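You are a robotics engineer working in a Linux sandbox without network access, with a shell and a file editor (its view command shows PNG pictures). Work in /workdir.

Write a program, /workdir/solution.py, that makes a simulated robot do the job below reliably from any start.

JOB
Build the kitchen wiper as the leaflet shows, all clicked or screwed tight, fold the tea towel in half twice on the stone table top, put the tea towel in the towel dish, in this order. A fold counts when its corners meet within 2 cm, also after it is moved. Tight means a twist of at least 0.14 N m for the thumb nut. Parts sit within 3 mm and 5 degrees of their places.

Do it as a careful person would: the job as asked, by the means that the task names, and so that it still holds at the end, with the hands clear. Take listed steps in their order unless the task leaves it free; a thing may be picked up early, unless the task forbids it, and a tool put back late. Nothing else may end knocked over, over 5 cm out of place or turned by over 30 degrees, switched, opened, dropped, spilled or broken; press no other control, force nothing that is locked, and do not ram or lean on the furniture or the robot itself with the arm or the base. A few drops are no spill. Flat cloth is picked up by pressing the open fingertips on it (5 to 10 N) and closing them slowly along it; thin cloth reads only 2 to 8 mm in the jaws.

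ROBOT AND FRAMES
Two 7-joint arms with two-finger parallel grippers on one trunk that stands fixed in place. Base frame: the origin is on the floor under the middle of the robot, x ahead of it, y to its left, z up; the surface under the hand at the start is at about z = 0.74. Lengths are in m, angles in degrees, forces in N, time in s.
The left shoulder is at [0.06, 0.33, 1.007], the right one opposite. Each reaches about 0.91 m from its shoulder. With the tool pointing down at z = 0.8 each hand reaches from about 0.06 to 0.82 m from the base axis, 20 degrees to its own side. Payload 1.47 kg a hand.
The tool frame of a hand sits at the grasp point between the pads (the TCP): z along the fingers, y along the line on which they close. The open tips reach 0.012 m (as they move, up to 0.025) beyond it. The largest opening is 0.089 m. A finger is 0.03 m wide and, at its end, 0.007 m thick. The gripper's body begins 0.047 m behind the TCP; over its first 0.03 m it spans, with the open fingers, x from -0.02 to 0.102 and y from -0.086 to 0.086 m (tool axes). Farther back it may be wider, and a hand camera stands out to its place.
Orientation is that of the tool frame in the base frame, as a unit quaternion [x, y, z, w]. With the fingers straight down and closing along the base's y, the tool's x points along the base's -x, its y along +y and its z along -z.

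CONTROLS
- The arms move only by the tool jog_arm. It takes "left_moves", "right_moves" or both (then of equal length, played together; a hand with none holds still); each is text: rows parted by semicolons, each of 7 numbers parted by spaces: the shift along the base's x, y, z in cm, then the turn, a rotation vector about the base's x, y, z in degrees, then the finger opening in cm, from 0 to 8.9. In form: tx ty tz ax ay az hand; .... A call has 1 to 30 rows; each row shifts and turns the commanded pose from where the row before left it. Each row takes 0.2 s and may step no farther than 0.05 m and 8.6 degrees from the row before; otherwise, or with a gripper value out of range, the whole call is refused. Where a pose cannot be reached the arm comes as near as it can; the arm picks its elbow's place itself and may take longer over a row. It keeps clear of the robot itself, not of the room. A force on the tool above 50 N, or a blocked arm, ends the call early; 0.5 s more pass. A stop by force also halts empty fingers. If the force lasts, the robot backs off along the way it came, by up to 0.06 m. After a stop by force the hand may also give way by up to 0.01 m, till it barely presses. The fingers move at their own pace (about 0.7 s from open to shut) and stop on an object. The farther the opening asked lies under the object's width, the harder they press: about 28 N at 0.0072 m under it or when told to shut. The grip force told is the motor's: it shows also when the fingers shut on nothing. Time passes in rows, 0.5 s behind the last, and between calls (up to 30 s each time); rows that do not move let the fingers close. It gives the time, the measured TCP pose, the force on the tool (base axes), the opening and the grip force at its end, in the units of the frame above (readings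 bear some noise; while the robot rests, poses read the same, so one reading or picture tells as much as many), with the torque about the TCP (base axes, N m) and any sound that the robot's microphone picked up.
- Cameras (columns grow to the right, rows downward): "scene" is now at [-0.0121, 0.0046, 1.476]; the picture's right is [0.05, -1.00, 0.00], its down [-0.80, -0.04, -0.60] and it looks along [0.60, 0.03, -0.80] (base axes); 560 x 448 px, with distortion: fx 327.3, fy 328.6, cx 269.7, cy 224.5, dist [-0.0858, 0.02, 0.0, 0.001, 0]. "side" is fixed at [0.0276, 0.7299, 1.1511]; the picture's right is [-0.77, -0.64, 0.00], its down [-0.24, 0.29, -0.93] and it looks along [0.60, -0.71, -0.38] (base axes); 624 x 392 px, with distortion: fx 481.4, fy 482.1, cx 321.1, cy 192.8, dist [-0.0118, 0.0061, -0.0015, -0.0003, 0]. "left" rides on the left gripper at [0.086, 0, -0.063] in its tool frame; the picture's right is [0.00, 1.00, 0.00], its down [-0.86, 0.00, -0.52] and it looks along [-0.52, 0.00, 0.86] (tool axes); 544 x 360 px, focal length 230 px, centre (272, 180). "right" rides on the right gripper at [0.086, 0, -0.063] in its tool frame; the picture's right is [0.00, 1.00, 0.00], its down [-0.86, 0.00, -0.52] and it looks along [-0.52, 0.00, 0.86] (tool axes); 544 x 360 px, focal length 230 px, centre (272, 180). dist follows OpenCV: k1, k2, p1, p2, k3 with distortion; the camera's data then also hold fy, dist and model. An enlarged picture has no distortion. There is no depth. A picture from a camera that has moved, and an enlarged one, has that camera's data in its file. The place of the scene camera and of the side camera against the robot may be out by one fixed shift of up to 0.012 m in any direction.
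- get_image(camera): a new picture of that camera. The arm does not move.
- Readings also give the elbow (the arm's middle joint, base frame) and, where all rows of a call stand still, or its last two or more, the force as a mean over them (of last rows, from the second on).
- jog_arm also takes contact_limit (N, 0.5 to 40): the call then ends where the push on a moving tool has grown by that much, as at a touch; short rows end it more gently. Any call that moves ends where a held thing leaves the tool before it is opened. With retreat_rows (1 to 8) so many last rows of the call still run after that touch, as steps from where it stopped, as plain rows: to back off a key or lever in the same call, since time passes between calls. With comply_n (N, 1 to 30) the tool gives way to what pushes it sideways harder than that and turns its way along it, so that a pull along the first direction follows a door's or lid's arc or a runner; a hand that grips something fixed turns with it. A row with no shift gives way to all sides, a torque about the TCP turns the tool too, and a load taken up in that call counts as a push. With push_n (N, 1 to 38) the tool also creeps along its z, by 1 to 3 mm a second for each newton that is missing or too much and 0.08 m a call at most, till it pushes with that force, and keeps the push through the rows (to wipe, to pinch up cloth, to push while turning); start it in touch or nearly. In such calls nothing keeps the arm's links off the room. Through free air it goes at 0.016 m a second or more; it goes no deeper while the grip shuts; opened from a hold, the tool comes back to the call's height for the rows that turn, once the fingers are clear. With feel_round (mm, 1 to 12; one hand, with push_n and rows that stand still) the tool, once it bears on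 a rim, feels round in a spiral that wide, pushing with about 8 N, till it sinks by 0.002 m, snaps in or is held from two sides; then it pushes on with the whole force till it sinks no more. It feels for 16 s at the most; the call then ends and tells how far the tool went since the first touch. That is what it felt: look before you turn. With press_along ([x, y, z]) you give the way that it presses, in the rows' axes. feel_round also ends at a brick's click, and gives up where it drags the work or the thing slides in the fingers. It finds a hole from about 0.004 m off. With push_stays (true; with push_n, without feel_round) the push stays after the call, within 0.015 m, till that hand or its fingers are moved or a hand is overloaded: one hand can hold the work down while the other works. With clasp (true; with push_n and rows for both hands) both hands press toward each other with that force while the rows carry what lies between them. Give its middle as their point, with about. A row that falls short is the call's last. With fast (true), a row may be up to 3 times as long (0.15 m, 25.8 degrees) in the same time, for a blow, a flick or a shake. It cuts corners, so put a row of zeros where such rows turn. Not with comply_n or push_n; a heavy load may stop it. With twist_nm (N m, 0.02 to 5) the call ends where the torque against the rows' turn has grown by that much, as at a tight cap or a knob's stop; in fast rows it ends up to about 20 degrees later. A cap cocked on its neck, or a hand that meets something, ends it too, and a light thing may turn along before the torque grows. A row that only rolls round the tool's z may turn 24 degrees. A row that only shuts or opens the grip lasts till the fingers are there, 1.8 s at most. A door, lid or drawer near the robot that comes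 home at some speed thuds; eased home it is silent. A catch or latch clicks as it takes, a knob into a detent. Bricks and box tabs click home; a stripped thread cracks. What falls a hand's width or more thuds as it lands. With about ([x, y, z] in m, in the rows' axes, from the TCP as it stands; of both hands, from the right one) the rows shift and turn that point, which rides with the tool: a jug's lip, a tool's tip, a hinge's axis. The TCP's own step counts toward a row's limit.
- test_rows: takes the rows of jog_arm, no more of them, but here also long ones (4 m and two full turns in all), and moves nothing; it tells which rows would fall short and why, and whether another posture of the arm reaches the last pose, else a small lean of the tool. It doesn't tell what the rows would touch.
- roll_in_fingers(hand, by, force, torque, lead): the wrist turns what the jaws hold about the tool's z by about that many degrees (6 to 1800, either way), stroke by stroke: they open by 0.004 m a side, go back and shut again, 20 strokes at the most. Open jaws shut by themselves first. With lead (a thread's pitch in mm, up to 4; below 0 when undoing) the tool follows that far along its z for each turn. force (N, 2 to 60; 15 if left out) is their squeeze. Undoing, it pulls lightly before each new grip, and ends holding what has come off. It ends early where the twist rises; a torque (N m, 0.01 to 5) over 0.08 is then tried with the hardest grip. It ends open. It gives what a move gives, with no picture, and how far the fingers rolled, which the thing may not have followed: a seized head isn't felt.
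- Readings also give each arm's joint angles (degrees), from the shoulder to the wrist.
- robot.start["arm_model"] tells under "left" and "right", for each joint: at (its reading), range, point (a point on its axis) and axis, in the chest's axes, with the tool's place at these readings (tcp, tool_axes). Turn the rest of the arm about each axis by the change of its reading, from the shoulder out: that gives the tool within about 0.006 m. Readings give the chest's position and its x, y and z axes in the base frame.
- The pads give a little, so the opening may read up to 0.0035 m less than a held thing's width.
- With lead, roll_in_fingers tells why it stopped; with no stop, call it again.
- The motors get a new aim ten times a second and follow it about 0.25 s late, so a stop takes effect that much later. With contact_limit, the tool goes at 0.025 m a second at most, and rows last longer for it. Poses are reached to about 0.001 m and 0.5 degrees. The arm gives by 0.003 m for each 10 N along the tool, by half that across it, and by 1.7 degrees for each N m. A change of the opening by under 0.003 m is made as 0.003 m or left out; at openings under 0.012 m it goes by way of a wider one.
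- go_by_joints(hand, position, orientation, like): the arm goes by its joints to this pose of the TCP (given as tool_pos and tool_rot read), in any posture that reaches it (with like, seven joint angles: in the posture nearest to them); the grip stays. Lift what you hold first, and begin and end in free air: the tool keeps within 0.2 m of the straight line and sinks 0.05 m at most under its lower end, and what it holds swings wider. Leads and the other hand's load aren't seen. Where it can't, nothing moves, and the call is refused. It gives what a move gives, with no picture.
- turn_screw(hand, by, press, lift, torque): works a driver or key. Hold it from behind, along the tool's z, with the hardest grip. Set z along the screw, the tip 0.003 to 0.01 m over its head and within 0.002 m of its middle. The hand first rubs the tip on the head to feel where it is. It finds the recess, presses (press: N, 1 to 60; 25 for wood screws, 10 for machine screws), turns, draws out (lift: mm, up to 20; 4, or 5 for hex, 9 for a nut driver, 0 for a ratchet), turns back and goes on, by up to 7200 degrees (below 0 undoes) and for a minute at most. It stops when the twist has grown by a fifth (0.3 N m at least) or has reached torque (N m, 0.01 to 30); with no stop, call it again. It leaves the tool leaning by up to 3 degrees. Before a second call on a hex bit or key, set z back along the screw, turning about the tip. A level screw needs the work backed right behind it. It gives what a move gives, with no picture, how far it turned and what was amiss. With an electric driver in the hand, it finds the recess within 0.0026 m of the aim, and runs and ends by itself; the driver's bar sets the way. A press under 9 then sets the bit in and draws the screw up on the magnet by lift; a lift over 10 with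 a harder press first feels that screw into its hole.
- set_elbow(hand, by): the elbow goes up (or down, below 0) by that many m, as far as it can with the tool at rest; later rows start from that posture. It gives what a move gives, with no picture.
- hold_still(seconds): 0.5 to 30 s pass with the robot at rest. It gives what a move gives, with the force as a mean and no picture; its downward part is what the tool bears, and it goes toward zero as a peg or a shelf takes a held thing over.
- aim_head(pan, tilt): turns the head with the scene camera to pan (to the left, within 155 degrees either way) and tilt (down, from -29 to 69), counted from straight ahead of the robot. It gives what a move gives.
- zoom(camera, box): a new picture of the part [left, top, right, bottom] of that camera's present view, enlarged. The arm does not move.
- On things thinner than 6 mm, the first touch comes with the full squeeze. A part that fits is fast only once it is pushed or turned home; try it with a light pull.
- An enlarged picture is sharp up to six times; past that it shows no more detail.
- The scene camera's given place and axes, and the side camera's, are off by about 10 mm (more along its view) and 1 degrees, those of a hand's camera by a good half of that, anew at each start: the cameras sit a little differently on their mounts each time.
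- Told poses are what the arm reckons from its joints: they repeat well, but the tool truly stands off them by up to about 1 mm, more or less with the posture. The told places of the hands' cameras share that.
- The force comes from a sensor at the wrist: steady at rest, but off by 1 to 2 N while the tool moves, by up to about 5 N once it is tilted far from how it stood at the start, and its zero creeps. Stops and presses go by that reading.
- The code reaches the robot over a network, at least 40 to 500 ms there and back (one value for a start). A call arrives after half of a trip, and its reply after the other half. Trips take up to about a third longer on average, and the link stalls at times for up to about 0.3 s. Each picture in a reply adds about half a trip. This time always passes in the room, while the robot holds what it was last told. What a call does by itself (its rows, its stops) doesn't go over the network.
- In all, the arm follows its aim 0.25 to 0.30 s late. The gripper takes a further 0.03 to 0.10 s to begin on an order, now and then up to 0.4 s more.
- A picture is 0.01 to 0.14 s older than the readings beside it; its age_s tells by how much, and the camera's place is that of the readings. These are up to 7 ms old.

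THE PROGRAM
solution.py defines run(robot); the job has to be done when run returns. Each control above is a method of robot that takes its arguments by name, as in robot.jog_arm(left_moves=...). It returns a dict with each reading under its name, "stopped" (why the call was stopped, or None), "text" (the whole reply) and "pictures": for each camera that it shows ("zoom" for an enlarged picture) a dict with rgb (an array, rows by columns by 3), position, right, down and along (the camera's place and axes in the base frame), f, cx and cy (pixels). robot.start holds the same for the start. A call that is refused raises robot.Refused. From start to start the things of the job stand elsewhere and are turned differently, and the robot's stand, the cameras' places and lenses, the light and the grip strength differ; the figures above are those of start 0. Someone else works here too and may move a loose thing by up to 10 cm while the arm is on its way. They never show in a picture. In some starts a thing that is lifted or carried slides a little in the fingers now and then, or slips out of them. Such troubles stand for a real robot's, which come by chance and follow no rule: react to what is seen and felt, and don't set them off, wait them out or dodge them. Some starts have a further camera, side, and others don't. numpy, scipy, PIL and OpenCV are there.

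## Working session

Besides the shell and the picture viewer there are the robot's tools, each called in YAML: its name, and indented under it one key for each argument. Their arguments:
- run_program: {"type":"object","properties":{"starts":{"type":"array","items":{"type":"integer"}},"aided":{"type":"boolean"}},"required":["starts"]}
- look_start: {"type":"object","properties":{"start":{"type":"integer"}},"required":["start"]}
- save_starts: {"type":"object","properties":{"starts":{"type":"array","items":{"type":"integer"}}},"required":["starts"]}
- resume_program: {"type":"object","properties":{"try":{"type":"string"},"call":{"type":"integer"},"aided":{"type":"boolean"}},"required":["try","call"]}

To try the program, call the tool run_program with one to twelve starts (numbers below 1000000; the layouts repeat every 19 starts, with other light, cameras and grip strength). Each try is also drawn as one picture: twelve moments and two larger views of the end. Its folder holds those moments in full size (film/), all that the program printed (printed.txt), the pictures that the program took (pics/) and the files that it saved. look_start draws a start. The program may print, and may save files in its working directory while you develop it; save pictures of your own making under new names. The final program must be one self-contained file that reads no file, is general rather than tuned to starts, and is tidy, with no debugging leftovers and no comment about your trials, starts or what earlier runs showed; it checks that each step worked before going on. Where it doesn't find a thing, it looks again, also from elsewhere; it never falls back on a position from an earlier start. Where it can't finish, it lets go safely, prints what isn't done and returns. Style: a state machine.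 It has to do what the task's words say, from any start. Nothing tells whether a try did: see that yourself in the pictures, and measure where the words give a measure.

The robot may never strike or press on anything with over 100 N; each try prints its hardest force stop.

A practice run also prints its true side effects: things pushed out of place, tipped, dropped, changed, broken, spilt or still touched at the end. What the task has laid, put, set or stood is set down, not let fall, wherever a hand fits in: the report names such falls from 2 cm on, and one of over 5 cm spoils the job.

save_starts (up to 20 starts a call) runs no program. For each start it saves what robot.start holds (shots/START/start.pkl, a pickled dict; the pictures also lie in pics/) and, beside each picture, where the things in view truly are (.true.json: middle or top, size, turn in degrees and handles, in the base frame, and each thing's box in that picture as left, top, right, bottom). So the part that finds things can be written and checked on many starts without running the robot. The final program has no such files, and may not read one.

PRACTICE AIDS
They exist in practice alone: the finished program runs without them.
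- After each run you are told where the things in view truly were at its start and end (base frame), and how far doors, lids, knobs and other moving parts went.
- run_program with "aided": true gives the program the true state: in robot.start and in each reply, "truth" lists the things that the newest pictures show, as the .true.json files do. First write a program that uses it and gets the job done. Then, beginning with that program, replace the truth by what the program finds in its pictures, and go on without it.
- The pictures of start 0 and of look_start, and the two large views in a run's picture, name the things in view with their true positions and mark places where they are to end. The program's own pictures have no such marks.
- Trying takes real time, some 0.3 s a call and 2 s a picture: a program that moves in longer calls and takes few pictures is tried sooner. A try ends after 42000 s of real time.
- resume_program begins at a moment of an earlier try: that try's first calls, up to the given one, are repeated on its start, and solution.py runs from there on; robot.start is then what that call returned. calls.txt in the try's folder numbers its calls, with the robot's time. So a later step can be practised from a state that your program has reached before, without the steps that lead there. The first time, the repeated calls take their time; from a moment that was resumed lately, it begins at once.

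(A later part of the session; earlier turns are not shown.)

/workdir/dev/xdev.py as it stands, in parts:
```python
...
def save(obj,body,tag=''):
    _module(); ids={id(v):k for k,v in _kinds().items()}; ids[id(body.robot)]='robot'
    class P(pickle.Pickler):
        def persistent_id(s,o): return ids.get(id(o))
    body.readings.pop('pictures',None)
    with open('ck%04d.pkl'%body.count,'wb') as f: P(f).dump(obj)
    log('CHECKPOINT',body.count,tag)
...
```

```bash
cd /workdir; cat runs/081_start174/printed.txt; awk '{print substr($0,1,170)}' runs/081_start174/calls.txt | sed -n '640,760p'
```

```text
Setback in SPREAD_TOWEL: the right hand did not pinch up the towel.
Setback in LOOK_AT_TOWEL: jog_arm was refused: row 1 steps farther than a row can; nothing moved.
The wiper is built, and the folded tea towel lies in its dish.
640 1229.3 s jog_arm
641 1230.5 s jog_arm
642 1235.3 s jog_arm
643 1239.1 s jog_arm
644 1239.4 s zoom
645 1239.9 s zoom
646 1240.5 s zoom
647 1242.7 s jog_arm
648 1243.1 s zoom
649 1243.7 s zoom
650 1244.3 s zoom
651 1248.0 s jog_arm
652 1248.5 s zoom
653 1249.9 s jog_arm
654 1251.3 s jog_arm
655 1253.1 s jog_arm
656 1254.6 s jog_arm
657 1255.8 s jog_arm
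658 1257.1 s jog_arm
659 1260.0 s jog_arm
660 1261.2 s jog_arm
661 1262.4 s jog_arm
662 1263.9 s jog_arm
663 1268.3 s jog_arm
664 1270.2 s jog_arm
665 1272.4 s jog_arm
666 1274.4 s jog_arm
667 1276.0 s jog_arm
668 1279.7 s jog_arm
669 1280.8 s jog_arm
670 1282.0 s jog_arm
671 1289.2 s jog_arm
672 1290.5 s jog_arm
673 1293.1 s jog_arm
674 1300.0 s jog_arm
675 1305.6 s jog_arm
676 1307.0 s jog_arm
677 1308.4 s jog_arm
678 1309.7 s jog_arm
679 1312.3 s jog_arm
680 1313.4 s jog_arm
681 1314.6 s jog_arm
682 1315.8 s jog_arm
683 1322.8 s jog_arm
684 1329.1 s jog_arm
685 1329.4 s zoom
686 1330.0 s zoom
687 1330.6 s zoom
688 1333.0 s jog_arm
689 1333.3 s zoom
690 1334.0 s zoom
691 1334.6 s zoom
692 1339.1 s jog_arm
693 1342.0 s jog_arm
694 1342.4 s zoom
695 1346.8 s jog_arm
696 1347.2 s zoom
697 1348.7 s jog_arm
698 1350.7 s jog_arm
699 1351.8 s jog_arm
700 1353.9 s jog_arm
701 1355.2 s jog_arm
702 1356.8 s jog_arm
703 1358.0 s jog_arm
704 1359.2 s jog_arm
705 1362.8 s jog_arm
706 1364.0 s jog_arm
707 1368.3 s jog_arm
708 1368.7 s zoom
709 1369.3 s zoom
710 1369.8 s zoom
711 1372.1 s jog_arm
712 1372.5 s zoom
713 1373.0 s zoom
714 1373.6 s zoom
715 1378.4 s jog_arm
716 1378.8 s zoom
717 1382.7 s jog_arm
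718 1383.1 s zoom
719 1384.5 s jog_arm
720 1386.6 s jog_arm
721 1388.5 s jog_arm
722 1390.5 s jog_arm
723 1391.9 s jog_arm
724 1393.2 s jog_arm
725 1394.5 s jog_arm
726 1395.6 s jog_arm
727 1397.5 s jog_arm
728 1398.7 s jog_arm
729 1403.0 s jog_arm
730 1407.6 s jog_arm
731 1408.0 s zoom
732 1408.6 s zoom
733 1409.1 s zoom
734 1411.6 s jog_arm
735 1412.1 s zoom
736 1412.6 s zoom
737 1413.2 s zoom
738 1415.4 s jog_arm
739 1415.8 s zoom
740 1416.3 s zoom
741 1416.9 s zoom
742 1419.2 s jog_arm
743 1419.6 s zoom
744 1420.2 s zoom
745 1420.7 s zoom
746 1423.0 s jog_arm
747 1423.4 s zoom
748 1424.0 s zoom
749 1424.6 s zoom
750 1428.7 s jog_arm
751 1431.8 s jog_arm
752 1432.2 s zoom
753 1433.5 s jog_arm
754 1434.8 s jog_arm
755 1436.8 s jog_arm
756 1438.4 s jog_arm
757 1441.3 s jog_arm
758 1442.5 s jog_arm
759 1443.6 s jog_arm
760 1444.7 s jog_arm
```

```bash
cd /workdir; cat > dev/t_end.py <<'EOF'
import sys, glob
from PIL import Image, ImageDraw
runs = sorted(glob.glob(f'/workdir/runs/{sys.argv[1]}_start*'))
W, H = 500, 260
sheet = Image.new('RGB', (3 * W, ((len(runs) + 2) // 3) * H))
for i, r in enumerate(runs):
    im = Image.open(r + '/film.png').crop((995, 420, 1245, 550)).resize((W, H), Image.LANCZOS)
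    fs = sorted(glob.glob(r + '/film/*'))
    if fs:
        im = Image.open(fs[-1]).convert('RGB'); w, h = im.size
        im = im.crop((0, int(.1 * h), w, int(.1 * h + w * H / W))).resize((W, H), Image.LANCZOS)
    ImageDraw.Draw(im).text((4, 4), r.split('/')[-1], fill='yellow')
    sheet.paste(im, (i % 3 * W, i // 3 * H))
sheet.save('/workdir/pics/m.png')
EOF
ls runs/081_start174/film; python3 dev/t_end.py 081
python3 - <<'EOF'
import numpy as np
from scipy.spatial.distance import pdist
c={156:[[0.619,-0.383,0.747],[0.621,-0.384,0.745],[0.62,-0.379,0.748],[0.616,-0.386,0.749]],
160:[[0.557,-0.303,0.747],[0.557,-0.302,0.745],[0.553,-0.303,0.749],[0.551,-0.305,0.747]],
174:[[0.446,-0.371,0.751],[0.444,-0.374,0.75],[0.447,-0.369,0.747],[0.45,-0.37,0.745]],
176:[[0.512,-0.426,0.746],[0.516,-0.425,0.745],[0.51,-0.429,0.749],[0.511,-0.429,0.747]],
177:[[0.392,-0.384,0.753],[0.39,-0.386,0.747],[0.392,-0.385,0.746],[0.396,-0.383,0.745]],
178:[[0.514,-0.548,0.758],[0.514,-0.551,0.756],[0.513,-0.547,0.748],[0.517,-0.545,0.745]],
180:[[0.538,-0.559,0.746],[0.541,-0.558,0.745],[0.537,-0.562,0.748],[0.535,-0.564,0.747]],
186:[[0.44,-0.373,0.747],[0.44,-0.375,0.745],[0.439,-0.374,0.751],[0.433,-0.382,0.748]],
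187:[[0.421,-0.368,0.747],[0.427,-0.369,0.746],[0.427,-0.368,0.752],[0.417,-0.375,0.748]],
189:[[0.485,-0.363,0.755],[0.483,-0.367,0.755],[0.484,-0.363,0.747],[0.486,-0.364,0.745]],
190:[[0.443,-0.429,0.749],[0.444,-0.429,0.747],[0.447,-0.427,0.752],[0.438,-0.437,0.748]],
191:[[0.591,-0.442,0.748],[0.594,-0.442,0.746],[0.59,-0.442,0.751],[0.59,-0.443,0.749]]}
print({k:round(1000*pdist(np.array(v)).max(),1) for k,v in c.items()})
EOF
```

```text
00_0s.png
01_68s.png
02_128s.png
03_203s.png
04_282s.png
05_400s.png
06_549s.png
07_762s.png
08_993s.png
09_1229s.png
10_1441s.png
11_1676s.png
{156: np.float64(8.1), 160: np.float64(7.0), 174: np.float64(8.8), 176: np.float64(8.2), 177: np.float64(9.0), 178: np.float64(13.7), 180: np.float64(8.7), 186: np.float64(11.4), 187: np.float64(12.8), 189: np.float64(10.9), 190: np.float64(14.0), 191: np.float64(6.4)}
```

View /workdir/pics/m.png

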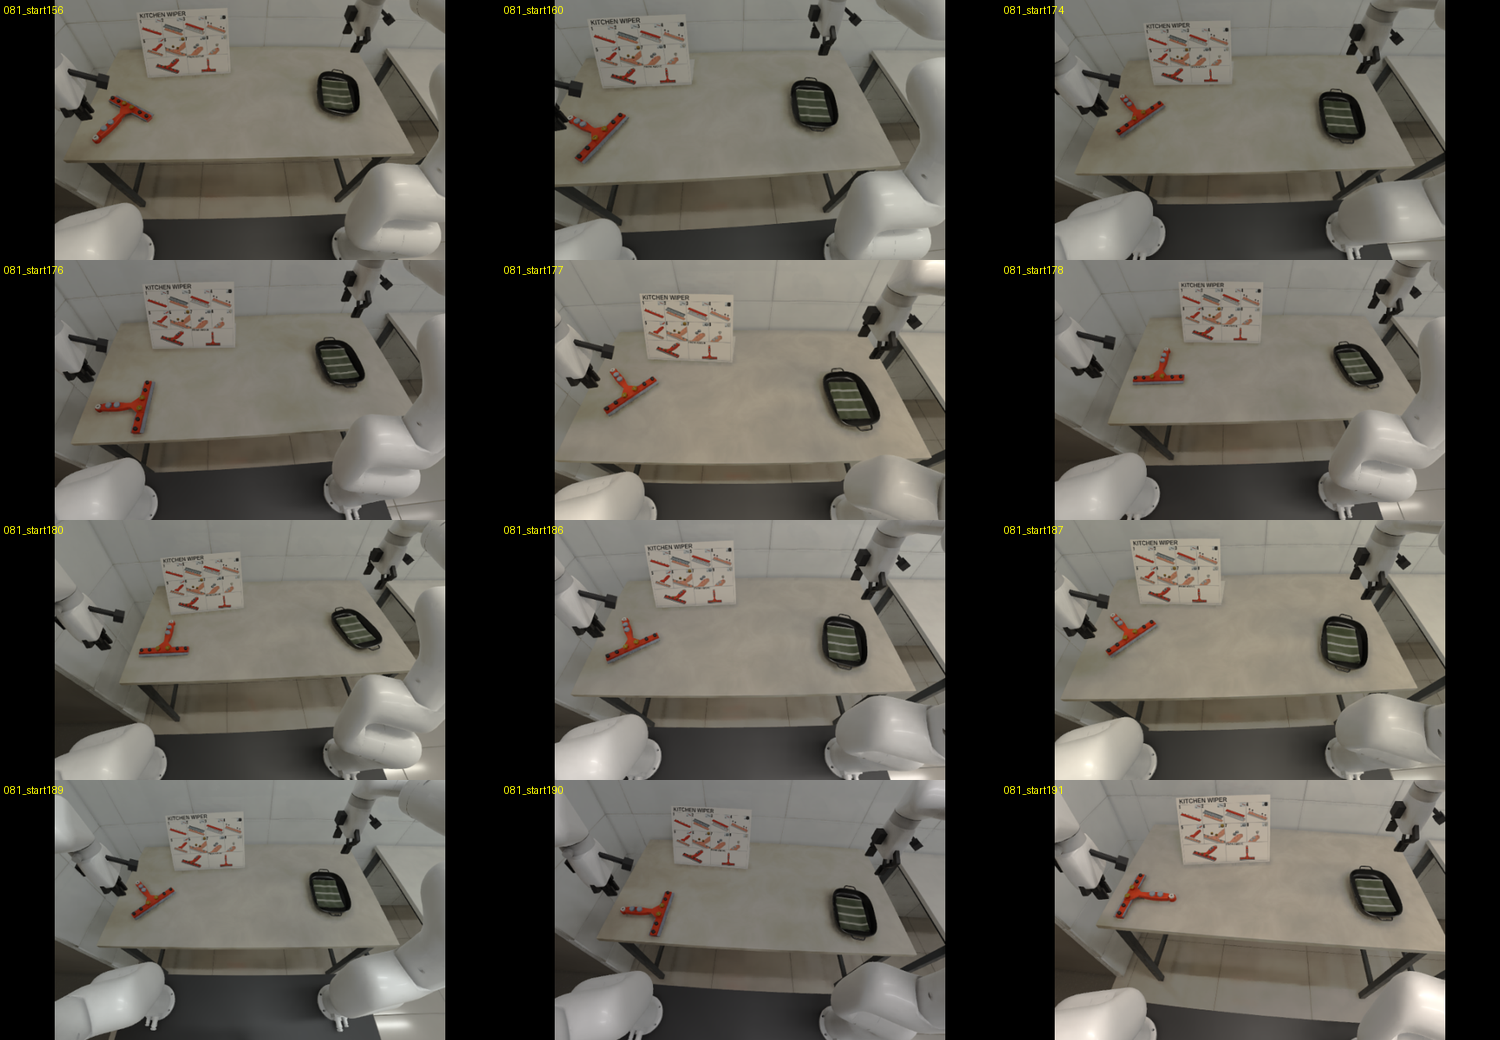

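run_program:
  starts: [192,200,201,203,204,207,221,211,219,220,222,226]

```text
start 192: the program ran to its end; ended at 1130 s after 730 calls; force stops 0; side effects: none; picture: runs/082_start192/film.png
truly, at the start (base frame, m): wiper head middle [0.484, 0.056, 0.757], turned 83.0 degrees; rubber strip middle [0.411, 0.1, 0.746], turned -90.0 degrees; clamp bar middle [0.644, 0.097, 0.744], turned 95.0 degrees; wiper handle middle [0.502, 0.311, 0.754], turned -68.0 degrees; black button middle [0.343, 0.094, 0.745], turned 74.0 degrees; black button middle [0.417, 0.409, 0.745], turned -90.0 degrees; black button middle [0.667, 0.332, 0.745], turned 48.0 degrees; black button middle [0.608, 0.424, 0.745], turned 166.0 degrees; thumb nut middle [0.6, 0.47, 0.746], turned -180.0 degrees; thumb nut middle [0.352, 0.207, 0.746], turned -111.0 degrees; grip pad middle [0.655, 0.256, 0.745], turned -149.0 degrees; grip pad middle [0.577, 0.009, 0.745], turned 168.0 degrees; hanging eyelet middle [0.563, 0.517, 0.749], turned -21.0 degrees; tea towel middle [0.595, -0.185, 0.755], its own corners [[0.547, -0.084, 0.741], [0.515, -0.155, 0.741], [0.659, -0.336, 0.741], [0.716, -0.157, 0.741]], 41% lying open; stone table top top [0.69, -0.05, 0.74], turned -90.0 degrees; towel dish top [0.607, -0.492, 0.744], turned -104.0 degrees
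truly, at the end (base frame, m): wiper head middle [0.637, 0.386, 0.757], turned -1.0 degrees; rubber strip middle [0.637, 0.382, 0.753], turned -1.0 degrees; clamp bar middle [0.636, 0.387, 0.755], turned -1.0 degrees; wiper handle middle [0.638, 0.481, 0.755], turned 0.0 degrees; black button middle [0.569, 0.387, 0.765], turned -7.0 degrees; black button middle [0.529, 0.388, 0.765], turned 128.0 degrees; black button middle [0.705, 0.385, 0.765], turned -63.0 degrees; black button middle [0.745, 0.385, 0.765], turned 56.0 degrees; thumb nut middle [0.661, 0.386, 0.77], turned 127.0 degrees; thumb nut middle [0.613, 0.386, 0.77], turned -125.0 degrees; grip pad middle [0.638, 0.489, 0.769], turned -180.0 degrees; grip pad middle [0.638, 0.525, 0.769], turned 168.0 degrees; hanging eyelet middle [0.638, 0.573, 0.756], turned -70.0 degrees; tea towel middle [0.606, -0.489, 0.748], its own corners [[0.529, -0.419, 0.751], [0.527, -0.421, 0.75], [0.531, -0.416, 0.746], [0.535, -0.416, 0.745]], 27% lying open; stone table top top [0.69, -0.05, 0.74], turned -90.0 degrees; towel dish top [0.607, -0.492, 0.744], turned -104.0 degrees
The wiper is built, and the folded tea towel lies in its dish.

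start 200: the program ran to its end; ended at 1388 s after 805 calls; force stops 0; side effects: none; picture: runs/082_start200/film.png
truly, at the start (base frame, m): wiper head middle [0.513, 0.099, 0.757], turned -86.0 degrees; rubber strip middle [0.376, 0.106, 0.746], turned -89.0 degrees; clamp bar middle [0.668, 0.029, 0.744], turned -108.0 degrees; wiper handle middle [0.509, 0.285, 0.754], turned -90.0 degrees; black button middle [0.52, 0.471, 0.745], turned 99.0 degrees; black button middle [0.583, 0.459, 0.745], turned 0.0 degrees; black button middle [0.445, 0.032, 0.745], turned -175.0 degrees; black button middle [0.51, 0.407, 0.745], turned 103.0 degrees; thumb nut middle [0.668, 0.264, 0.746], turned -76.0 degrees; thumb nut middle [0.651, 0.314, 0.746], turned -127.0 degrees; grip pad middle [0.582, 0.124, 0.745], turned 150.0 degrees; grip pad middle [0.571, 0.046, 0.745], turned -111.0 degrees; hanging eyelet middle [0.599, 0.179, 0.749], turned 153.0 degrees; tea towel middle [0.607, -0.177, 0.757], its own corners [[0.568, -0.083, 0.741], [0.537, -0.146, 0.744], [0.67, -0.309, 0.741], [0.725, -0.161, 0.741]], 33% lying open; stone table top top [0.69, -0.05, 0.74], turned -90.0 degrees; towel dish top [0.664, -0.504, 0.744], turned -104.0 degrees
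truly, at the end (base frame, m): wiper head middle [0.579, 0.387, 0.757], turned -180.0 degrees; rubber strip middle [0.578, 0.383, 0.753], turned 0.0 degrees; clamp bar middle [0.579, 0.387, 0.755], turned -180.0 degrees; wiper handle middle [0.579, 0.481, 0.755], turned 0.0 degrees; black button middle [0.687, 0.387, 0.765], turned -21.0 degrees; black button middle [0.471, 0.387, 0.765], turned -140.0 degrees; black button middle [0.511, 0.387, 0.765], turned 95.0 degrees; black button middle [0.647, 0.387, 0.765], turned -17.0 degrees; thumb nut middle [0.555, 0.387, 0.77], turned -94.0 degrees; thumb nut middle [0.603, 0.387, 0.77], turned -161.0 degrees; grip pad middle [0.579, 0.489, 0.769], turned 141.0 degrees; grip pad middle [0.579, 0.525, 0.769], turned -111.0 degrees; hanging eyelet middle [0.579, 0.573, 0.756], turned 156.0 degrees; tea towel middle [0.66, -0.504, 0.748], its own corners [[0.581, -0.435, 0.75], [0.579, -0.437, 0.75], [0.582, -0.435, 0.746], [0.586, -0.436, 0.745]], 27% lying open; stone table top top [0.69, -0.05, 0.74], turned -90.0 degrees; towel dish top [0.664, -0.504, 0.744], turned -104.0 degrees
The wiper is built, and the folded tea towel lies in its dish.

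start 201: the program ran to its end; ended at 1748 s after 949 calls; force stops 0; side effects: none; picture: runs/082_start201/film.png
truly, at the start (base frame, m): wiper head middle [0.376, 0.017, 0.757], turned -92.0 degrees; rubber strip middle [0.296, 0.163, 0.746], turned -101.0 degrees; clamp bar middle [0.604, 0.166, 0.744], turned -65.0 degrees; wiper handle middle [0.409, 0.383, 0.754], turned -101.0 degrees; black button middle [0.472, 0.532, 0.745], turned -167.0 degrees; black button middle [0.414, 0.467, 0.745], turned -115.0 degrees; black button middle [0.511, 0.061, 0.745], turned -73.0 degrees; black button middle [0.492, 0.16, 0.745], turned -23.0 degrees; thumb nut middle [0.636, 0.345, 0.746], turned -17.0 degrees; thumb nut middle [0.599, 0.395, 0.746], turned 157.0 degrees; grip pad middle [0.46, -0.01, 0.745], turned -85.0 degrees; grip pad middle [0.466, 0.115, 0.745], turned -112.0 degrees; hanging eyelet middle [0.39, 0.168, 0.749], turned 163.0 degrees; tea towel middle [0.507, -0.131, 0.755], its own corners [[0.47, -0.039, 0.741], [0.431, -0.129, 0.744], [0.569, -0.274, 0.741], [0.628, -0.093, 0.741]], 38% lying open; stone table top top [0.59, 0.0, 0.74], turned -90.0 degrees; towel dish top [0.476, -0.46, 0.744], turned -110.0 degrees
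truly, at the end (base frame, m): wiper head middle [0.508, 0.581, 0.757], turned -2.0 degrees; rubber strip middle [0.509, 0.585, 0.753], turned 179.0 degrees; clamp bar middle [0.508, 0.582, 0.755], turned -2.0 degrees; wiper handle middle [0.508, 0.488, 0.755], turned -180.0 degrees; black button middle [0.4, 0.584, 0.765], turned -127.0 degrees; black button middle [0.616, 0.578, 0.765], turned -97.0 degrees; black button middle [0.576, 0.579, 0.765], turned 6.0 degrees; black button middle [0.44, 0.583, 0.765], turned 31.0 degrees; thumb nut middle [0.532, 0.581, 0.77], turned -20.0 degrees; thumb nut middle [0.484, 0.582, 0.77], turned 133.0 degrees; grip pad middle [0.508, 0.443, 0.769], turned -20.0 degrees; grip pad middle [0.508, 0.479, 0.769], turned -102.0 degrees; hanging eyelet middle [0.508, 0.395, 0.756], turned -161.0 degrees; tea towel middle [0.473, -0.453, 0.748], its own corners [[0.403, -0.376, 0.747], [0.404, -0.377, 0.745], [0.404, -0.373, 0.748], [0.398, -0.384, 0.748]], 27% lying open; stone table top top [0.59, 0.0, 0.74], turned -90.0 degrees; towel dish top [0.476, -0.46, 0.744], turned -110.0 degrees
Setback in TAKE_PART: the fingers missed the black button.
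Setback in SHIFT_PART: the grip pad is no longer where it was.
Setback in TAKE_PART: the fingers met something on their way to the grip pad.
Setback in TAKE_PART: the fingers met something on their way to the grip pad.
The wiper is built, and the folded tea towel lies in its dish.

start 203: the program ran to its end; ended at 1245 s after 796 calls; force stops 0; side effects: none; picture: runs/082_start203/film.png
truly, at the start (base frame, m): wiper head middle [0.536, 0.095, 0.757], turned -95.0 degrees; rubber strip middle [0.454, 0.058, 0.746], turned -91.0 degrees; clamp bar middle [0.7, 0.147, 0.744], turned -168.0 degrees; wiper handle middle [0.557, 0.32, 0.754], turned -83.0 degrees; black button middle [0.418, 0.393, 0.745], turned 112.0 degrees; black button middle [0.73, 0.373, 0.745], turned -111.0 degrees; black button middle [0.416, 0.357, 0.745], turned -175.0 degrees; black button middle [0.621, 0.501, 0.745], turned 100.0 degrees; thumb nut middle [0.573, 0.426, 0.746], turned 149.0 degrees; thumb nut middle [0.737, 0.291, 0.746], turned 125.0 degrees; grip pad middle [0.412, 0.311, 0.745], turned 80.0 degrees; grip pad middle [0.816, 0.255, 0.745], turned 139.0 degrees; hanging eyelet middle [0.638, 0.042, 0.749], turned -109.0 degrees; tea towel middle [0.63, -0.157, 0.754], its own corners [[0.586, -0.056, 0.741], [0.545, -0.115, 0.741], [0.702, -0.298, 0.741], [0.687, -0.162, 0.767]], 40% lying open; stone table top top [0.74, -0.05, 0.74], turned -90.0 degrees; towel dish top [0.592, -0.456, 0.744], turned -92.0 degrees
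truly, at the end (base frame, m): wiper head middle [0.526, 0.385, 0.757], turned 0.0 degrees; rubber strip middle [0.527, 0.381, 0.753], turned 0.0 degrees; clamp bar middle [0.527, 0.385, 0.755], turned 180.0 degrees; wiper handle middle [0.526, 0.479, 0.755], turned 0.0 degrees; black button middle [0.594, 0.385, 0.765], turned 171.0 degrees; black button middle [0.418, 0.386, 0.765], turned -31.0 degrees; black button middle [0.458, 0.386, 0.765], turned -84.0 degrees; black button middle [0.634, 0.384, 0.765], turned 149.0 degrees; thumb nut middle [0.502, 0.385, 0.77], turned -162.0 degrees; thumb nut middle [0.55, 0.385, 0.77], turned -177.0 degrees; grip pad middle [0.526, 0.487, 0.769], turned 140.0 degrees; grip pad middle [0.526, 0.523, 0.769], turned -152.0 degrees; hanging eyelet middle [0.526, 0.571, 0.756], turned -18.0 degrees; tea towel middle [0.587, -0.455, 0.748], its own corners [[0.503, -0.393, 0.745], [0.507, -0.392, 0.745], [0.505, -0.394, 0.75], [0.501, -0.398, 0.747]], 26% lying open; stone table top top [0.74, -0.05, 0.74], turned -90.0 degrees; towel dish top [0.592, -0.456, 0.744], turned -92.0 degrees
Setback in FIT_PART: the rubber strip slipped out of the fingers.
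The wiper is built, and the folded tea towel lies in its dish.

start 204: the program ran to its end; ended at 1005 s after 546 calls; force stops 0; side effects: none; picture: runs/082_start204/film.png
truly, at the start (base frame, m): wiper head middle [0.782, 0.277, 0.757], turned -88.0 degrees; rubber strip middle [0.465, 0.025, 0.746], turned 105.0 degrees; clamp bar middle [0.723, 0.192, 0.744], turned -90.0 degrees; wiper handle middle [0.591, 0.414, 0.754], turned -81.0 degrees; black button middle [0.625, 0.271, 0.745], turned 41.0 degrees; black button middle [0.422, 0.289, 0.745], turned 121.0 degrees; black button middle [0.679, 0.501, 0.745], turned -62.0 degrees; black button middle [0.666, 0.099, 0.745], turned -141.0 degrees; thumb nut middle [0.569, 0.546, 0.746], turned 12.0 degrees; thumb nut middle [0.63, 0.199, 0.746], turned -63.0 degrees; grip pad middle [0.525, 0.201, 0.745], turned -157.0 degrees; grip pad middle [0.575, 0.278, 0.745], turned -162.0 degrees; hanging eyelet middle [0.51, 0.271, 0.749], turned -108.0 degrees; tea towel middle [0.645, -0.085, 0.755], its own corners [[0.597, 0.016, 0.741], [0.565, -0.055, 0.741], [0.709, -0.236, 0.741], [0.766, -0.057, 0.741]], 41% lying open; stone table top top [0.74, 0.05, 0.74], turned -90.0 degrees; towel dish top [0.616, -0.408, 0.744], turned -95.0 degrees
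truly, at the end (base frame, m): wiper head middle [0.435, 0.43, 0.757], turned -91.0 degrees; rubber strip middle [0.431, 0.43, 0.753], turned -91.0 degrees; clamp bar middle [0.435, 0.43, 0.755], turned -91.0 degrees; wiper handle middle [0.591, 0.414, 0.754], turned -81.0 degrees; black button middle [0.434, 0.362, 0.765], turned 50.0 degrees; black button middle [0.436, 0.498, 0.765], turned -149.0 degrees; black button middle [0.944, 0.518, 0.748], turned -108.0 degrees; black button middle [0.437, 0.538, 0.765], turned -92.0 degrees; thumb nut middle [0.569, 0.546, 0.746], turned 12.0 degrees; thumb nut middle [0.63, 0.199, 0.746], turned -63.0 degrees; grip pad middle [0.525, 0.201, 0.745], turned -157.0 degrees; grip pad middle [0.575, 0.278, 0.745], turned -162.0 degrees; hanging eyelet middle [0.51, 0.271, 0.749], turned -108.0 degrees; tea towel middle [0.645, -0.085, 0.755], its own corners [[0.597, 0.016, 0.741], [0.565, -0.055, 0.741], [0.709, -0.236, 0.741], [0.766, -0.057, 0.741]], 41% lying open; stone table top top [0.74, 0.05, 0.74], turned -90.0 degrees; towel dish top [0.616, -0.408, 0.744], turned -95.0 degrees
Setback in FIT_PART: the black button slipped out of the fingers.
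Setback in FIND_ON_WORK: a black button is missing.
Setback in RIGHT_FALLEN_PART: no hand can get at the black button.
Setback in RIGHT_FALLEN_PART: no hand can get at the black button.
Setback in RIGHT_FALLEN_PART: no hand can get at the black button.
Setback in TAKE_PART: the black button is no longer where it was.
Setback in TAKE_PART: the black button is no longer where it was.
Setback in RIGHT_FALLEN_PART: no hand can get at the black button.
Setback in RIGHT_FALLEN_PART: no hand can get at the black button.
Setback in RIGHT_FALLEN_PART: no hand can get at the black button.
Setback in TAKE_PART: the black button is no longer where it was.
Setback in FIND_ON_WORK: a black button is missing.
Setback in RIGHT_FALLEN_PART: no hand can get at the black button.
Setback in RIGHT_FALLEN_PART: no hand can get at the black button.
Not done: fitting the black button, fitting the wiper handle, fitting the thumb nut, fitting the thumb nut, fitting the grip pad, fitting the grip pad, fitting the hanging eyelet, the first fold, the second fold, putting the tea towel in its dish.

start 207: the program ran to its end; ended at 1519 s after 877 calls; force stops 0; side effects: none; picture: runs/082_start207/film.png
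truly, at the start (base frame, m): wiper head middle [0.533, 0.084, 0.757], turned -95.0 degrees; rubber strip middle [0.441, 0.094, 0.746], turned -89.0 degrees; clamp bar middle [0.703, 0.062, 0.744], turned -114.0 degrees; wiper handle middle [0.553, 0.305, 0.754], turned -82.0 degrees; black button middle [0.712, 0.372, 0.745], turned -157.0 degrees; black button middle [0.762, 0.218, 0.745], turned 35.0 degrees; black button middle [0.821, 0.209, 0.745], turned 80.0 degrees; black button middle [0.826, 0.156, 0.745], turned 148.0 degrees; thumb nut middle [0.822, 0.274, 0.746], turned -89.0 degrees; thumb nut middle [0.413, 0.293, 0.746], turned 79.0 degrees; grip pad middle [0.398, 0.244, 0.745], turned -171.0 degrees; grip pad middle [0.864, -0.004, 0.745], turned 90.0 degrees; hanging eyelet middle [0.718, 0.208, 0.749], turned -105.0 degrees; tea towel middle [0.623, -0.177, 0.756], its own corners [[0.587, -0.095, 0.741], [0.547, -0.157, 0.755], [0.71, -0.285, 0.741], [0.751, -0.141, 0.741]], 36% lying open; stone table top top [0.74, -0.05, 0.74], turned -90.0 degrees; towel dish top [0.659, -0.486, 0.744], turned -77.0 degrees
truly, at the end (base frame, m): wiper head middle [0.702, 0.384, 0.757], turned 178.0 degrees; rubber strip middle [0.701, 0.38, 0.753], turned -2.0 degrees; clamp bar middle [0.702, 0.385, 0.755], turned 178.0 degrees; wiper handle middle [0.703, 0.478, 0.755], turned 0.0 degrees; black button middle [0.77, 0.382, 0.765], turned 105.0 degrees; black button middle [0.634, 0.386, 0.765], turned -77.0 degrees; black button middle [0.81, 0.381, 0.765], turned -13.0 degrees; black button middle [0.594, 0.387, 0.765], turned 36.0 degrees; thumb nut middle [0.726, 0.384, 0.77], turned -115.0 degrees; thumb nut middle [0.678, 0.385, 0.77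], turned 54.0 degrees; grip pad middle [0.703, 0.486, 0.769], turned 168.0 degrees; grip pad middle [0.703, 0.522, 0.769], turned 91.0 degrees; hanging eyelet middle [0.703, 0.57, 0.756], turned -124.0 degrees; tea towel middle [0.657, -0.487, 0.748], its own corners [[0.564, -0.439, 0.75], [0.563, -0.441, 0.749], [0.564, -0.442, 0.746], [0.569, -0.439, 0.745]], 27% lying open; stone table top top [0.74, -0.05, 0.74], turned -90.0 degrees; towel dish top [0.659, -0.486, 0.744], turned -77.0 degrees
Setback in FIT_PART: the black button slipped out of the fingers.
The wiper is built, and the folded tea towel lies in its dish.

start 221: the program ran to its end; ended at 1037 s after 700 calls; force stops 0; side effects: none; picture: runs/082_start221/film.png
truly, at the start (base frame, m): wiper head middle [0.472, -0.028, 0.757], turned -91.0 degrees; rubber strip middle [0.385, -0.005, 0.746], turned -87.0 degrees; clamp bar middle [0.578, 0.091, 0.744], turned -97.0 degrees; wiper handle middle [0.505, 0.287, 0.754], turned -87.0 degrees; black button middle [0.535, 0.357, 0.745], turned 157.0 degrees; black button middle [0.457, 0.438, 0.745], turned 96.0 degrees; black button middle [0.365, 0.194, 0.745], turned -179.0 degrees; black button middle [0.441, 0.4, 0.745], turned 10.0 degrees; thumb nut middle [0.765, 0.315, 0.746], turned -172.0 degrees; thumb nut middle [0.54, 0.397, 0.746], turned -106.0 degrees; grip pad middle [0.667, 0.0, 0.745], turned 113.0 degrees; grip pad middle [0.731, 0.224, 0.745], turned -150.0 degrees; hanging eyelet middle [0.665, 0.274, 0.749], turned 126.0 degrees; tea towel middle [0.583, -0.149, 0.756], its own corners [[0.557, -0.076, 0.741], [0.534, -0.114, 0.769], [0.641, -0.301, 0.741], [0.683, -0.105, 0.741]], 37%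 lying open; stone table top top [0.69, -0.05, 0.74], turned -90.0 degrees; towel dish top [0.555, -0.493, 0.744], turned -86.0 degrees
truly, at the end (base frame, m): wiper head middle [0.474, 0.386, 0.757], turned 0.0 degrees; rubber strip middle [0.473, 0.381, 0.753], turned 0.0 degrees; clamp bar middle [0.473, 0.386, 0.755], turned 0.0 degrees; wiper handle middle [0.475, 0.479, 0.755], turned 0.0 degrees; black button middle [0.542, 0.386, 0.765], turned -163.0 degrees; black button middle [0.582, 0.386, 0.765], turned 126.0 degrees; black button middle [0.406, 0.385, 0.765], turned -98.0 degrees; black button middle [0.366, 0.385, 0.765], turned 61.0 degrees; thumb nut middle [0.498, 0.386, 0.77], turned -110.0 degrees; thumb nut middle [0.45, 0.386, 0.77], turned -66.0 degrees; grip pad middle [0.475, 0.523, 0.769], turned -167.0 degrees; grip pad middle [0.475, 0.487, 0.769], turned -89.0 degrees; hanging eyelet middle [0.475, 0.571, 0.756], turned -170.0 degrees; tea towel middle [0.552, -0.491, 0.748], its own corners [[0.462, -0.44, 0.752], [0.462, -0.44, 0.751], [0.466, -0.434, 0.746], [0.467, -0.433, 0.745]], 27% lying open; stone table top top [0.69, -0.05, 0.74], turned -90.0 degrees; towel dish top [0.555, -0.493, 0.744], turned -86.0 degrees
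The wiper is built, and the folded tea towel lies in its dish.

start 211: the program ran to its end; ended at 1244 s after 794 calls; force stops 0; side effects: none; picture: runs/082_start211/film.png
truly, at the start (base frame, m): wiper head middle [0.484, 0.056, 0.757], turned 83.0 degrees; rubber strip middle [0.411, 0.1, 0.746], turned -90.0 degrees; clamp bar middle [0.644, 0.097, 0.744], turned 95.0 degrees; wiper handle middle [0.502, 0.311, 0.754], turned -68.0 degrees; black button middle [0.343, 0.094, 0.745], turned 74.0 degrees; black button middle [0.417, 0.409, 0.745], turned -90.0 degrees; black button middle [0.667, 0.332, 0.745], turned 48.0 degrees; black button middle [0.608, 0.424, 0.745], turned 166.0 degrees; thumb nut middle [0.6, 0.47, 0.746], turned -180.0 degrees; thumb nut middle [0.352, 0.207, 0.746], turned -111.0 degrees; grip pad middle [0.655, 0.256, 0.745], turned -149.0 degrees; grip pad middle [0.577, 0.009, 0.745], turned 168.0 degrees; hanging eyelet middle [0.563, 0.517, 0.749], turned -21.0 degrees; tea towel middle [0.595, -0.185, 0.755], its own corners [[0.547, -0.084, 0.741], [0.515, -0.155, 0.741], [0.659, -0.336, 0.741], [0.716, -0.157, 0.741]], 41% lying open; stone table top top [0.69, -0.05, 0.74], turned -90.0 degrees; towel dish top [0.607, -0.492, 0.744], turned -104.0 degrees
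truly, at the end (base frame, m): wiper head middle [0.636, 0.563, 0.757], turned 179.0 degrees; rubber strip middle [0.637, 0.568, 0.753], turned 179.0 degrees; clamp bar middle [0.637, 0.563, 0.755], turned 179.0 degrees; wiper handle middle [0.637, 0.47, 0.755], turned -180.0 degrees; black button middle [0.704, 0.562, 0.765], turned 172.0 degrees; black button middle [0.744, 0.561, 0.765], turned -54.0 degrees; black button middle [0.568, 0.565, 0.765], turned 117.0 degrees; black button middle [0.528, 0.566, 0.765], turned -123.0 degrees; thumb nut middle [0.612, 0.564, 0.77], turned 149.0 degrees; thumb nut middle [0.66, 0.563, 0.77], turned -92.0 degrees; grip pad middle [0.637, 0.425, 0.769], turned -169.0 degrees; grip pad middle [0.637, 0.461, 0.769], turned 177.0 degrees; hanging eyelet middle [0.637, 0.377, 0.756], turned -73.0 degrees; tea towel middle [0.603, -0.489, 0.748], its own corners [[0.527, -0.418, 0.75], [0.522, -0.423, 0.75], [0.526, -0.417, 0.747], [0.529, -0.42, 0.745]], 27% lying open; stone table top top [0.69, -0.05, 0.74], turned -90.0 degrees; towel dish top [0.607, -0.492, 0.744], turned -104.0 degrees
The wiper is built, and the folded tea towel lies in its dish.

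start 219: the program ran to its end; ended at 1234 s after 822 calls; force stops 0; side effects: none; picture: runs/082_start219/film.png
truly, at the start (base frame, m): wiper head middle [0.513, 0.099, 0.757], turned -86.0 degrees; rubber strip middle [0.376, 0.106, 0.746], turned -89.0 degrees; clamp bar middle [0.668, 0.029, 0.744], turned -108.0 degrees; wiper handle middle [0.509, 0.285, 0.754], turned -90.0 degrees; black button middle [0.52, 0.471, 0.745], turned 99.0 degrees; black button middle [0.583, 0.459, 0.745], turned 0.0 degrees; black button middle [0.445, 0.032, 0.745], turned -175.0 degrees; black button middle [0.51, 0.407, 0.745], turned 103.0 degrees; thumb nut middle [0.668, 0.264, 0.746], turned -76.0 degrees; thumb nut middle [0.651, 0.314, 0.746], turned -127.0 degrees; grip pad middle [0.582, 0.124, 0.745], turned 150.0 degrees; grip pad middle [0.571, 0.046, 0.745], turned -111.0 degrees; hanging eyelet middle [0.599, 0.179, 0.749], turned 153.0 degrees; tea towel middle [0.607, -0.177, 0.757], its own corners [[0.568, -0.083, 0.741], [0.537, -0.146, 0.744], [0.67, -0.309, 0.741], [0.725, -0.161, 0.741]], 33% lying open; stone table top top [0.69, -0.05, 0.74], turned -90.0 degrees; towel dish top [0.664, -0.504, 0.744], turned -104.0 degrees
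truly, at the end (base frame, m): wiper head middle [0.566, 0.386, 0.757], turned -180.0 degrees; rubber strip middle [0.566, 0.382, 0.753], turned 0.0 degrees; clamp bar middle [0.566, 0.386, 0.755], turned -180.0 degrees; wiper handle middle [0.565, 0.479, 0.755], turned 0.0 degrees; black button middle [0.674, 0.386, 0.765], turned -22.0 degrees; black button middle [0.458, 0.386, 0.765], turned -140.0 degrees; black button middle [0.498, 0.386, 0.765], turned 95.0 degrees; black button middle [0.634, 0.386, 0.765], turned -16.0 degrees; thumb nut middle [0.542, 0.386, 0.77], turned -90.0 degrees; thumb nut middle [0.59, 0.386, 0.77], turned -153.0 degrees; grip pad middle [0.565, 0.487, 0.769], turned 150.0 degrees; grip pad middle [0.565, 0.523, 0.769], turned -99.0 degrees; hanging eyelet middle [0.565, 0.572, 0.756], turned 129.0 degrees; tea towel middle [0.663, -0.502, 0.748], its own corners [[0.584, -0.434, 0.748], [0.58, -0.439, 0.748], [0.584, -0.436, 0.746], [0.589, -0.432, 0.745]], 27% lying open; stone table top top [0.69, -0.05, 0.74], turned -90.0 degrees; towel dish top [0.664, -0.504, 0.744], turned -104.0 degrees
The wiper is built, and the folded tea towel lies in its dish.

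start 220: the program ran to its end; ended at 1364 s after 855 calls; force stops 0; side effects: none; picture: runs/082_start220/film.png
truly, at the start (base frame, m): wiper head middle [0.376, 0.017, 0.757], turned -92.0 degrees; rubber strip middle [0.296, 0.163, 0.746], turned -101.0 degrees; clamp bar middle [0.604, 0.166, 0.744], turned -65.0 degrees; wiper handle middle [0.409, 0.383, 0.754], turned -101.0 degrees; black button middle [0.472, 0.532, 0.745], turned -167.0 degrees; black button middle [0.414, 0.467, 0.745], turned -115.0 degrees; black button middle [0.511, 0.061, 0.745], turned -73.0 degrees; black button middle [0.492, 0.16, 0.745], turned -23.0 degrees; thumb nut middle [0.636, 0.345, 0.746], turned -17.0 degrees; thumb nut middle [0.599, 0.395, 0.746], turned 157.0 degrees; grip pad middle [0.46, -0.01, 0.745], turned -85.0 degrees; grip pad middle [0.466, 0.115, 0.745], turned -112.0 degrees; hanging eyelet middle [0.39, 0.168, 0.749], turned 163.0 degrees; tea towel middle [0.507, -0.131, 0.755], its own corners [[0.47, -0.039, 0.741], [0.431, -0.129, 0.744], [0.569, -0.274, 0.741], [0.628, -0.093, 0.741]], 38% lying open; stone table top top [0.59, 0.0, 0.74], turned -90.0 degrees; towel dish top [0.476, -0.46, 0.744], turned -110.0 degrees
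truly, at the end (base frame, m): wiper head middle [0.497, 0.536, 0.757], turned 45.0 degrees; rubber strip middle [0.494, 0.539, 0.753], turned -135.0 degrees; clamp bar middle [0.497, 0.536, 0.755], turned 45.0 degrees; wiper handle middle [0.563, 0.47, 0.755], turned -135.0 degrees; black button middle [0.422, 0.459, 0.765], turned -79.0 degrees; black button middle [0.573, 0.613, 0.765], turned -50.0 degrees; black button middle [0.545, 0.584, 0.765], turned 53.0 degrees; black button middle [0.45, 0.487, 0.765], turned 103.0 degrees; thumb nut middle [0.514, 0.553, 0.77], turned 14.0 degrees; thumb nut middle [0.481, 0.519, 0.77], turned 161.0 degrees; grip pad middle [0.594, 0.438, 0.769], turned -25.0 degrees; grip pad middle [0.569, 0.464, 0.769], turned -68.0 degrees; hanging eyelet middle [0.628, 0.404, 0.756], turned -172.0 degrees; tea towel middle [0.474, -0.457, 0.748], its own corners [[0.401, -0.382, 0.746], [0.406, -0.383, 0.745], [0.407, -0.376, 0.751], [0.395, -0.386, 0.747]], 28% lying open; stone table top top [0.59, 0.0, 0.74], turned -90.0 degrees; towel dish top [0.476, -0.46, 0.744], turned -110.0 degrees
Setback in NEXT_STEP: the wiper is no longer where it was.
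Setback in FIT_PART: the grip pad does not sit well in the fingers.
Setback in TAKE_PART: the grip pad is no longer where it was.
The wiper is built, and the folded tea towel lies in its dish.

start 222: the program ran to its end; ended at 1252 s after 764 calls; force stops 0; side effects: none; picture: runs/082_start222/film.png
truly, at the start (base frame, m): wiper head middle [0.536, 0.095, 0.757], turned -95.0 degrees; rubber strip middle [0.454, 0.058, 0.746], turned -91.0 degrees; clamp bar middle [0.7, 0.147, 0.744], turned -168.0 degrees; wiper handle middle [0.557, 0.32, 0.754], turned -83.0 degrees; black button middle [0.418, 0.393, 0.745], turned 112.0 degrees; black button middle [0.73, 0.373, 0.745], turned -111.0 degrees; black button middle [0.416, 0.357, 0.745], turned -175.0 degrees; black button middle [0.621, 0.501, 0.745], turned 100.0 degrees; thumb nut middle [0.573, 0.426, 0.746], turned 149.0 degrees; thumb nut middle [0.737, 0.291, 0.746], turned 125.0 degrees; grip pad middle [0.412, 0.311, 0.745], turned 80.0 degrees; grip pad middle [0.816, 0.255, 0.745], turned 139.0 degrees; hanging eyelet middle [0.638, 0.042, 0.749], turned -109.0 degrees; tea towel middle [0.63, -0.157, 0.754], its own corners [[0.586, -0.056, 0.741], [0.545, -0.115, 0.741], [0.702, -0.298, 0.741], [0.687, -0.162, 0.767]], 40% lying open; stone table top top [0.74, -0.05, 0.74], turned -90.0 degrees; towel dish top [0.592, -0.456, 0.744], turned -92.0 degrees
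truly, at the end (base frame, m): wiper head middle [0.692, 0.384, 0.757], turned -180.0 degrees; rubber strip middle [0.691, 0.38, 0.753], turned 0.0 degrees; clamp bar middle [0.692, 0.384, 0.755], turned 0.0 degrees; wiper handle middle [0.692, 0.477, 0.755], turned 0.0 degrees; black button middle [0.76, 0.384, 0.765], turned 2.0 degrees; black button middle [0.584, 0.383, 0.765], turned 128.0 degrees; black button middle [0.624, 0.383, 0.765], turned 95.0 degrees; black button middle [0.8, 0.384, 0.765], turned -10.0 degrees; thumb nut middle [0.716, 0.384, 0.77], turned 115.0 degrees; thumb nut middle [0.668, 0.384, 0.77], turned 103.0 degrees; grip pad middle [0.692, 0.485, 0.769], turned 50.0 degrees; grip pad middle [0.692, 0.521, 0.769], turned 119.0 degrees; hanging eyelet middle [0.692, 0.57, 0.756], turned -97.0 degrees; tea towel middle [0.59, -0.455, 0.748], its own corners [[0.506, -0.392, 0.747], [0.509, -0.393, 0.746], [0.504, -0.396, 0.75], [0.504, -0.399, 0.748]], 27% lying open; stone table top top [0.74, -0.05, 0.74], turned -90.0 degrees; towel dish top [0.592, -0.456, 0.744], turned -92.0 degrees
The wiper is built, and the folded tea towel lies in its dish.

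start 226: the program ran to its end; ended at 1380 s after 851 calls; force stops 0; side effects: none; picture: runs/082_start226/film.png
truly, at the start (base frame, m): wiper head middle [0.533, 0.084, 0.757], turned -95.0 degrees; rubber strip middle [0.441, 0.094, 0.746], turned -89.0 degrees; clamp bar middle [0.703, 0.062, 0.744], turned -114.0 degrees; wiper handle middle [0.553, 0.305, 0.754], turned -82.0 degrees; black button middle [0.712, 0.372, 0.745], turned -157.0 degrees; black button middle [0.762, 0.218, 0.745], turned 35.0 degrees; black button middle [0.821, 0.209, 0.745], turned 80.0 degrees; black button middle [0.826, 0.156, 0.745], turned 148.0 degrees; thumb nut middle [0.822, 0.274, 0.746], turned -89.0 degrees; thumb nut middle [0.413, 0.293, 0.746], turned 79.0 degrees; grip pad middle [0.398, 0.244, 0.745], turned -171.0 degrees; grip pad middle [0.864, -0.004, 0.745], turned 90.0 degrees; hanging eyelet middle [0.718, 0.208, 0.749], turned -105.0 degrees; tea towel middle [0.623, -0.177, 0.756], its own corners [[0.587, -0.095, 0.741], [0.547, -0.157, 0.755], [0.71, -0.285, 0.741], [0.751, -0.141, 0.741]], 36% lying open; stone table top top [0.74, -0.05, 0.74], turned -90.0 degrees; towel dish top [0.659, -0.486, 0.744], turned -77.0 degrees
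truly, at the end (base frame, m): wiper head middle [0.691, 0.385, 0.757], turned 180.0 degrees; rubber strip middle [0.691, 0.38, 0.753], turned 0.0 degrees; clamp bar middle [0.691, 0.384, 0.755], turned 180.0 degrees; wiper handle middle [0.69, 0.479, 0.755], turned 0.0 degrees; black button middle [0.759, 0.384, 0.765], turned 93.0 degrees; black button middle [0.623, 0.385, 0.765], turned -73.0 degrees; black button middle [0.799, 0.384, 0.765], turned -11.0 degrees; black button middle [0.583, 0.385, 0.765], turned 38.0 degrees; thumb nut middle [0.715, 0.385, 0.77], turned -118.0 degrees; thumb nut middle [0.667, 0.385, 0.77], turned 55.0 degrees; grip pad middle [0.69, 0.487, 0.769], turned 169.0 degrees; grip pad middle [0.69, 0.523, 0.769], turned 91.0 degrees; hanging eyelet middle [0.69, 0.571, 0.756], turned -127.0 degrees; tea towel middle [0.657, -0.486, 0.748], its own corners [[0.563, -0.441, 0.749], [0.561, -0.445, 0.748], [0.564, -0.442, 0.746], [0.567, -0.439, 0.745]], 27% lying open; stone table top top [0.74, -0.05, 0.74], turned -90.0 degrees; towel dish top [0.659, -0.486, 0.744], turned -77.0 degrees
The wiper is built, and the folded tea towel lies in its dish.
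```

```bash
cd /workdir; cmp solution.py dev/old16/solution.py && cmp solution.py runs/082_start204/solution.py && echo same
python3 dev/t_end.py 082
python3 - <<'EOF'
import numpy as np
from scipy.spatial.distance import pdist
c={192:[[0.529,-0.419,0.751],[0.527,-0.421,0.75],[0.531,-0.416,0.746],[0.535,-0.416,0.745]],
200:[[0.581,-0.435,0.75],[0.579,-0.437,0.75],[0.582,-0.435,0.746],[0.586,-0.436,0.745]],
201:[[0.403,-0.376,0.747],[0.404,-0.377,0.745],[0.404,-0.373,0.748],[0.398,-0.384,0.748]],
203:[[0.503,-0.393,0.745],[0.507,-0.392,0.745],[0.505,-0.394,0.75],[0.501,-0.398,0.747]],
207:[[0.564,-0.439,0.75],[0.563,-0.441,0.749],[0.564,-0.442,0.746],[0.569,-0.439,0.745]],
221:[[0.462,-0.44,0.752],[0.462,-0.44,0.751],[0.466,-0.434,0.746],[0.467,-0.433,0.745]],
211:[[0.527,-0.418,0.75],[0.522,-0.423,0.75],[0.526,-0.417,0.747],[0.529,-0.42,0.745]],
219:[[0.584,-0.434,0.748],[0.58,-0.439,0.748],[0.584,-0.436,0.746],[0.589,-0.432,0.745]],
220:[[0.401,-0.382,0.746],[0.406,-0.383,0.745],[0.407,-0.376,0.751],[0.395,-0.386,0.747]],
222:[[0.506,-0.392,0.747],[0.509,-0.393,0.746],[0.504,-0.396,0.75],[0.504,-0.399,0.748]],
226:[[0.563,-0.441,0.749],[0.561,-0.445,0.748],[0.564,-0.442,0.746],[0.567,-0.439,0.745]]}
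print({k:float(round(1000*pdist(np.array(v)).max(),1)) for k,v in c.items()})
EOF
```

```text
same
{192: 10.7, 200: 8.7, 201: 12.5, 203: 8.7, 207: 7.5, 221: 11.1, 211: 9.1, 219: 11.8, 220: 16.1, 222: 8.1, 226: 9.0}
```

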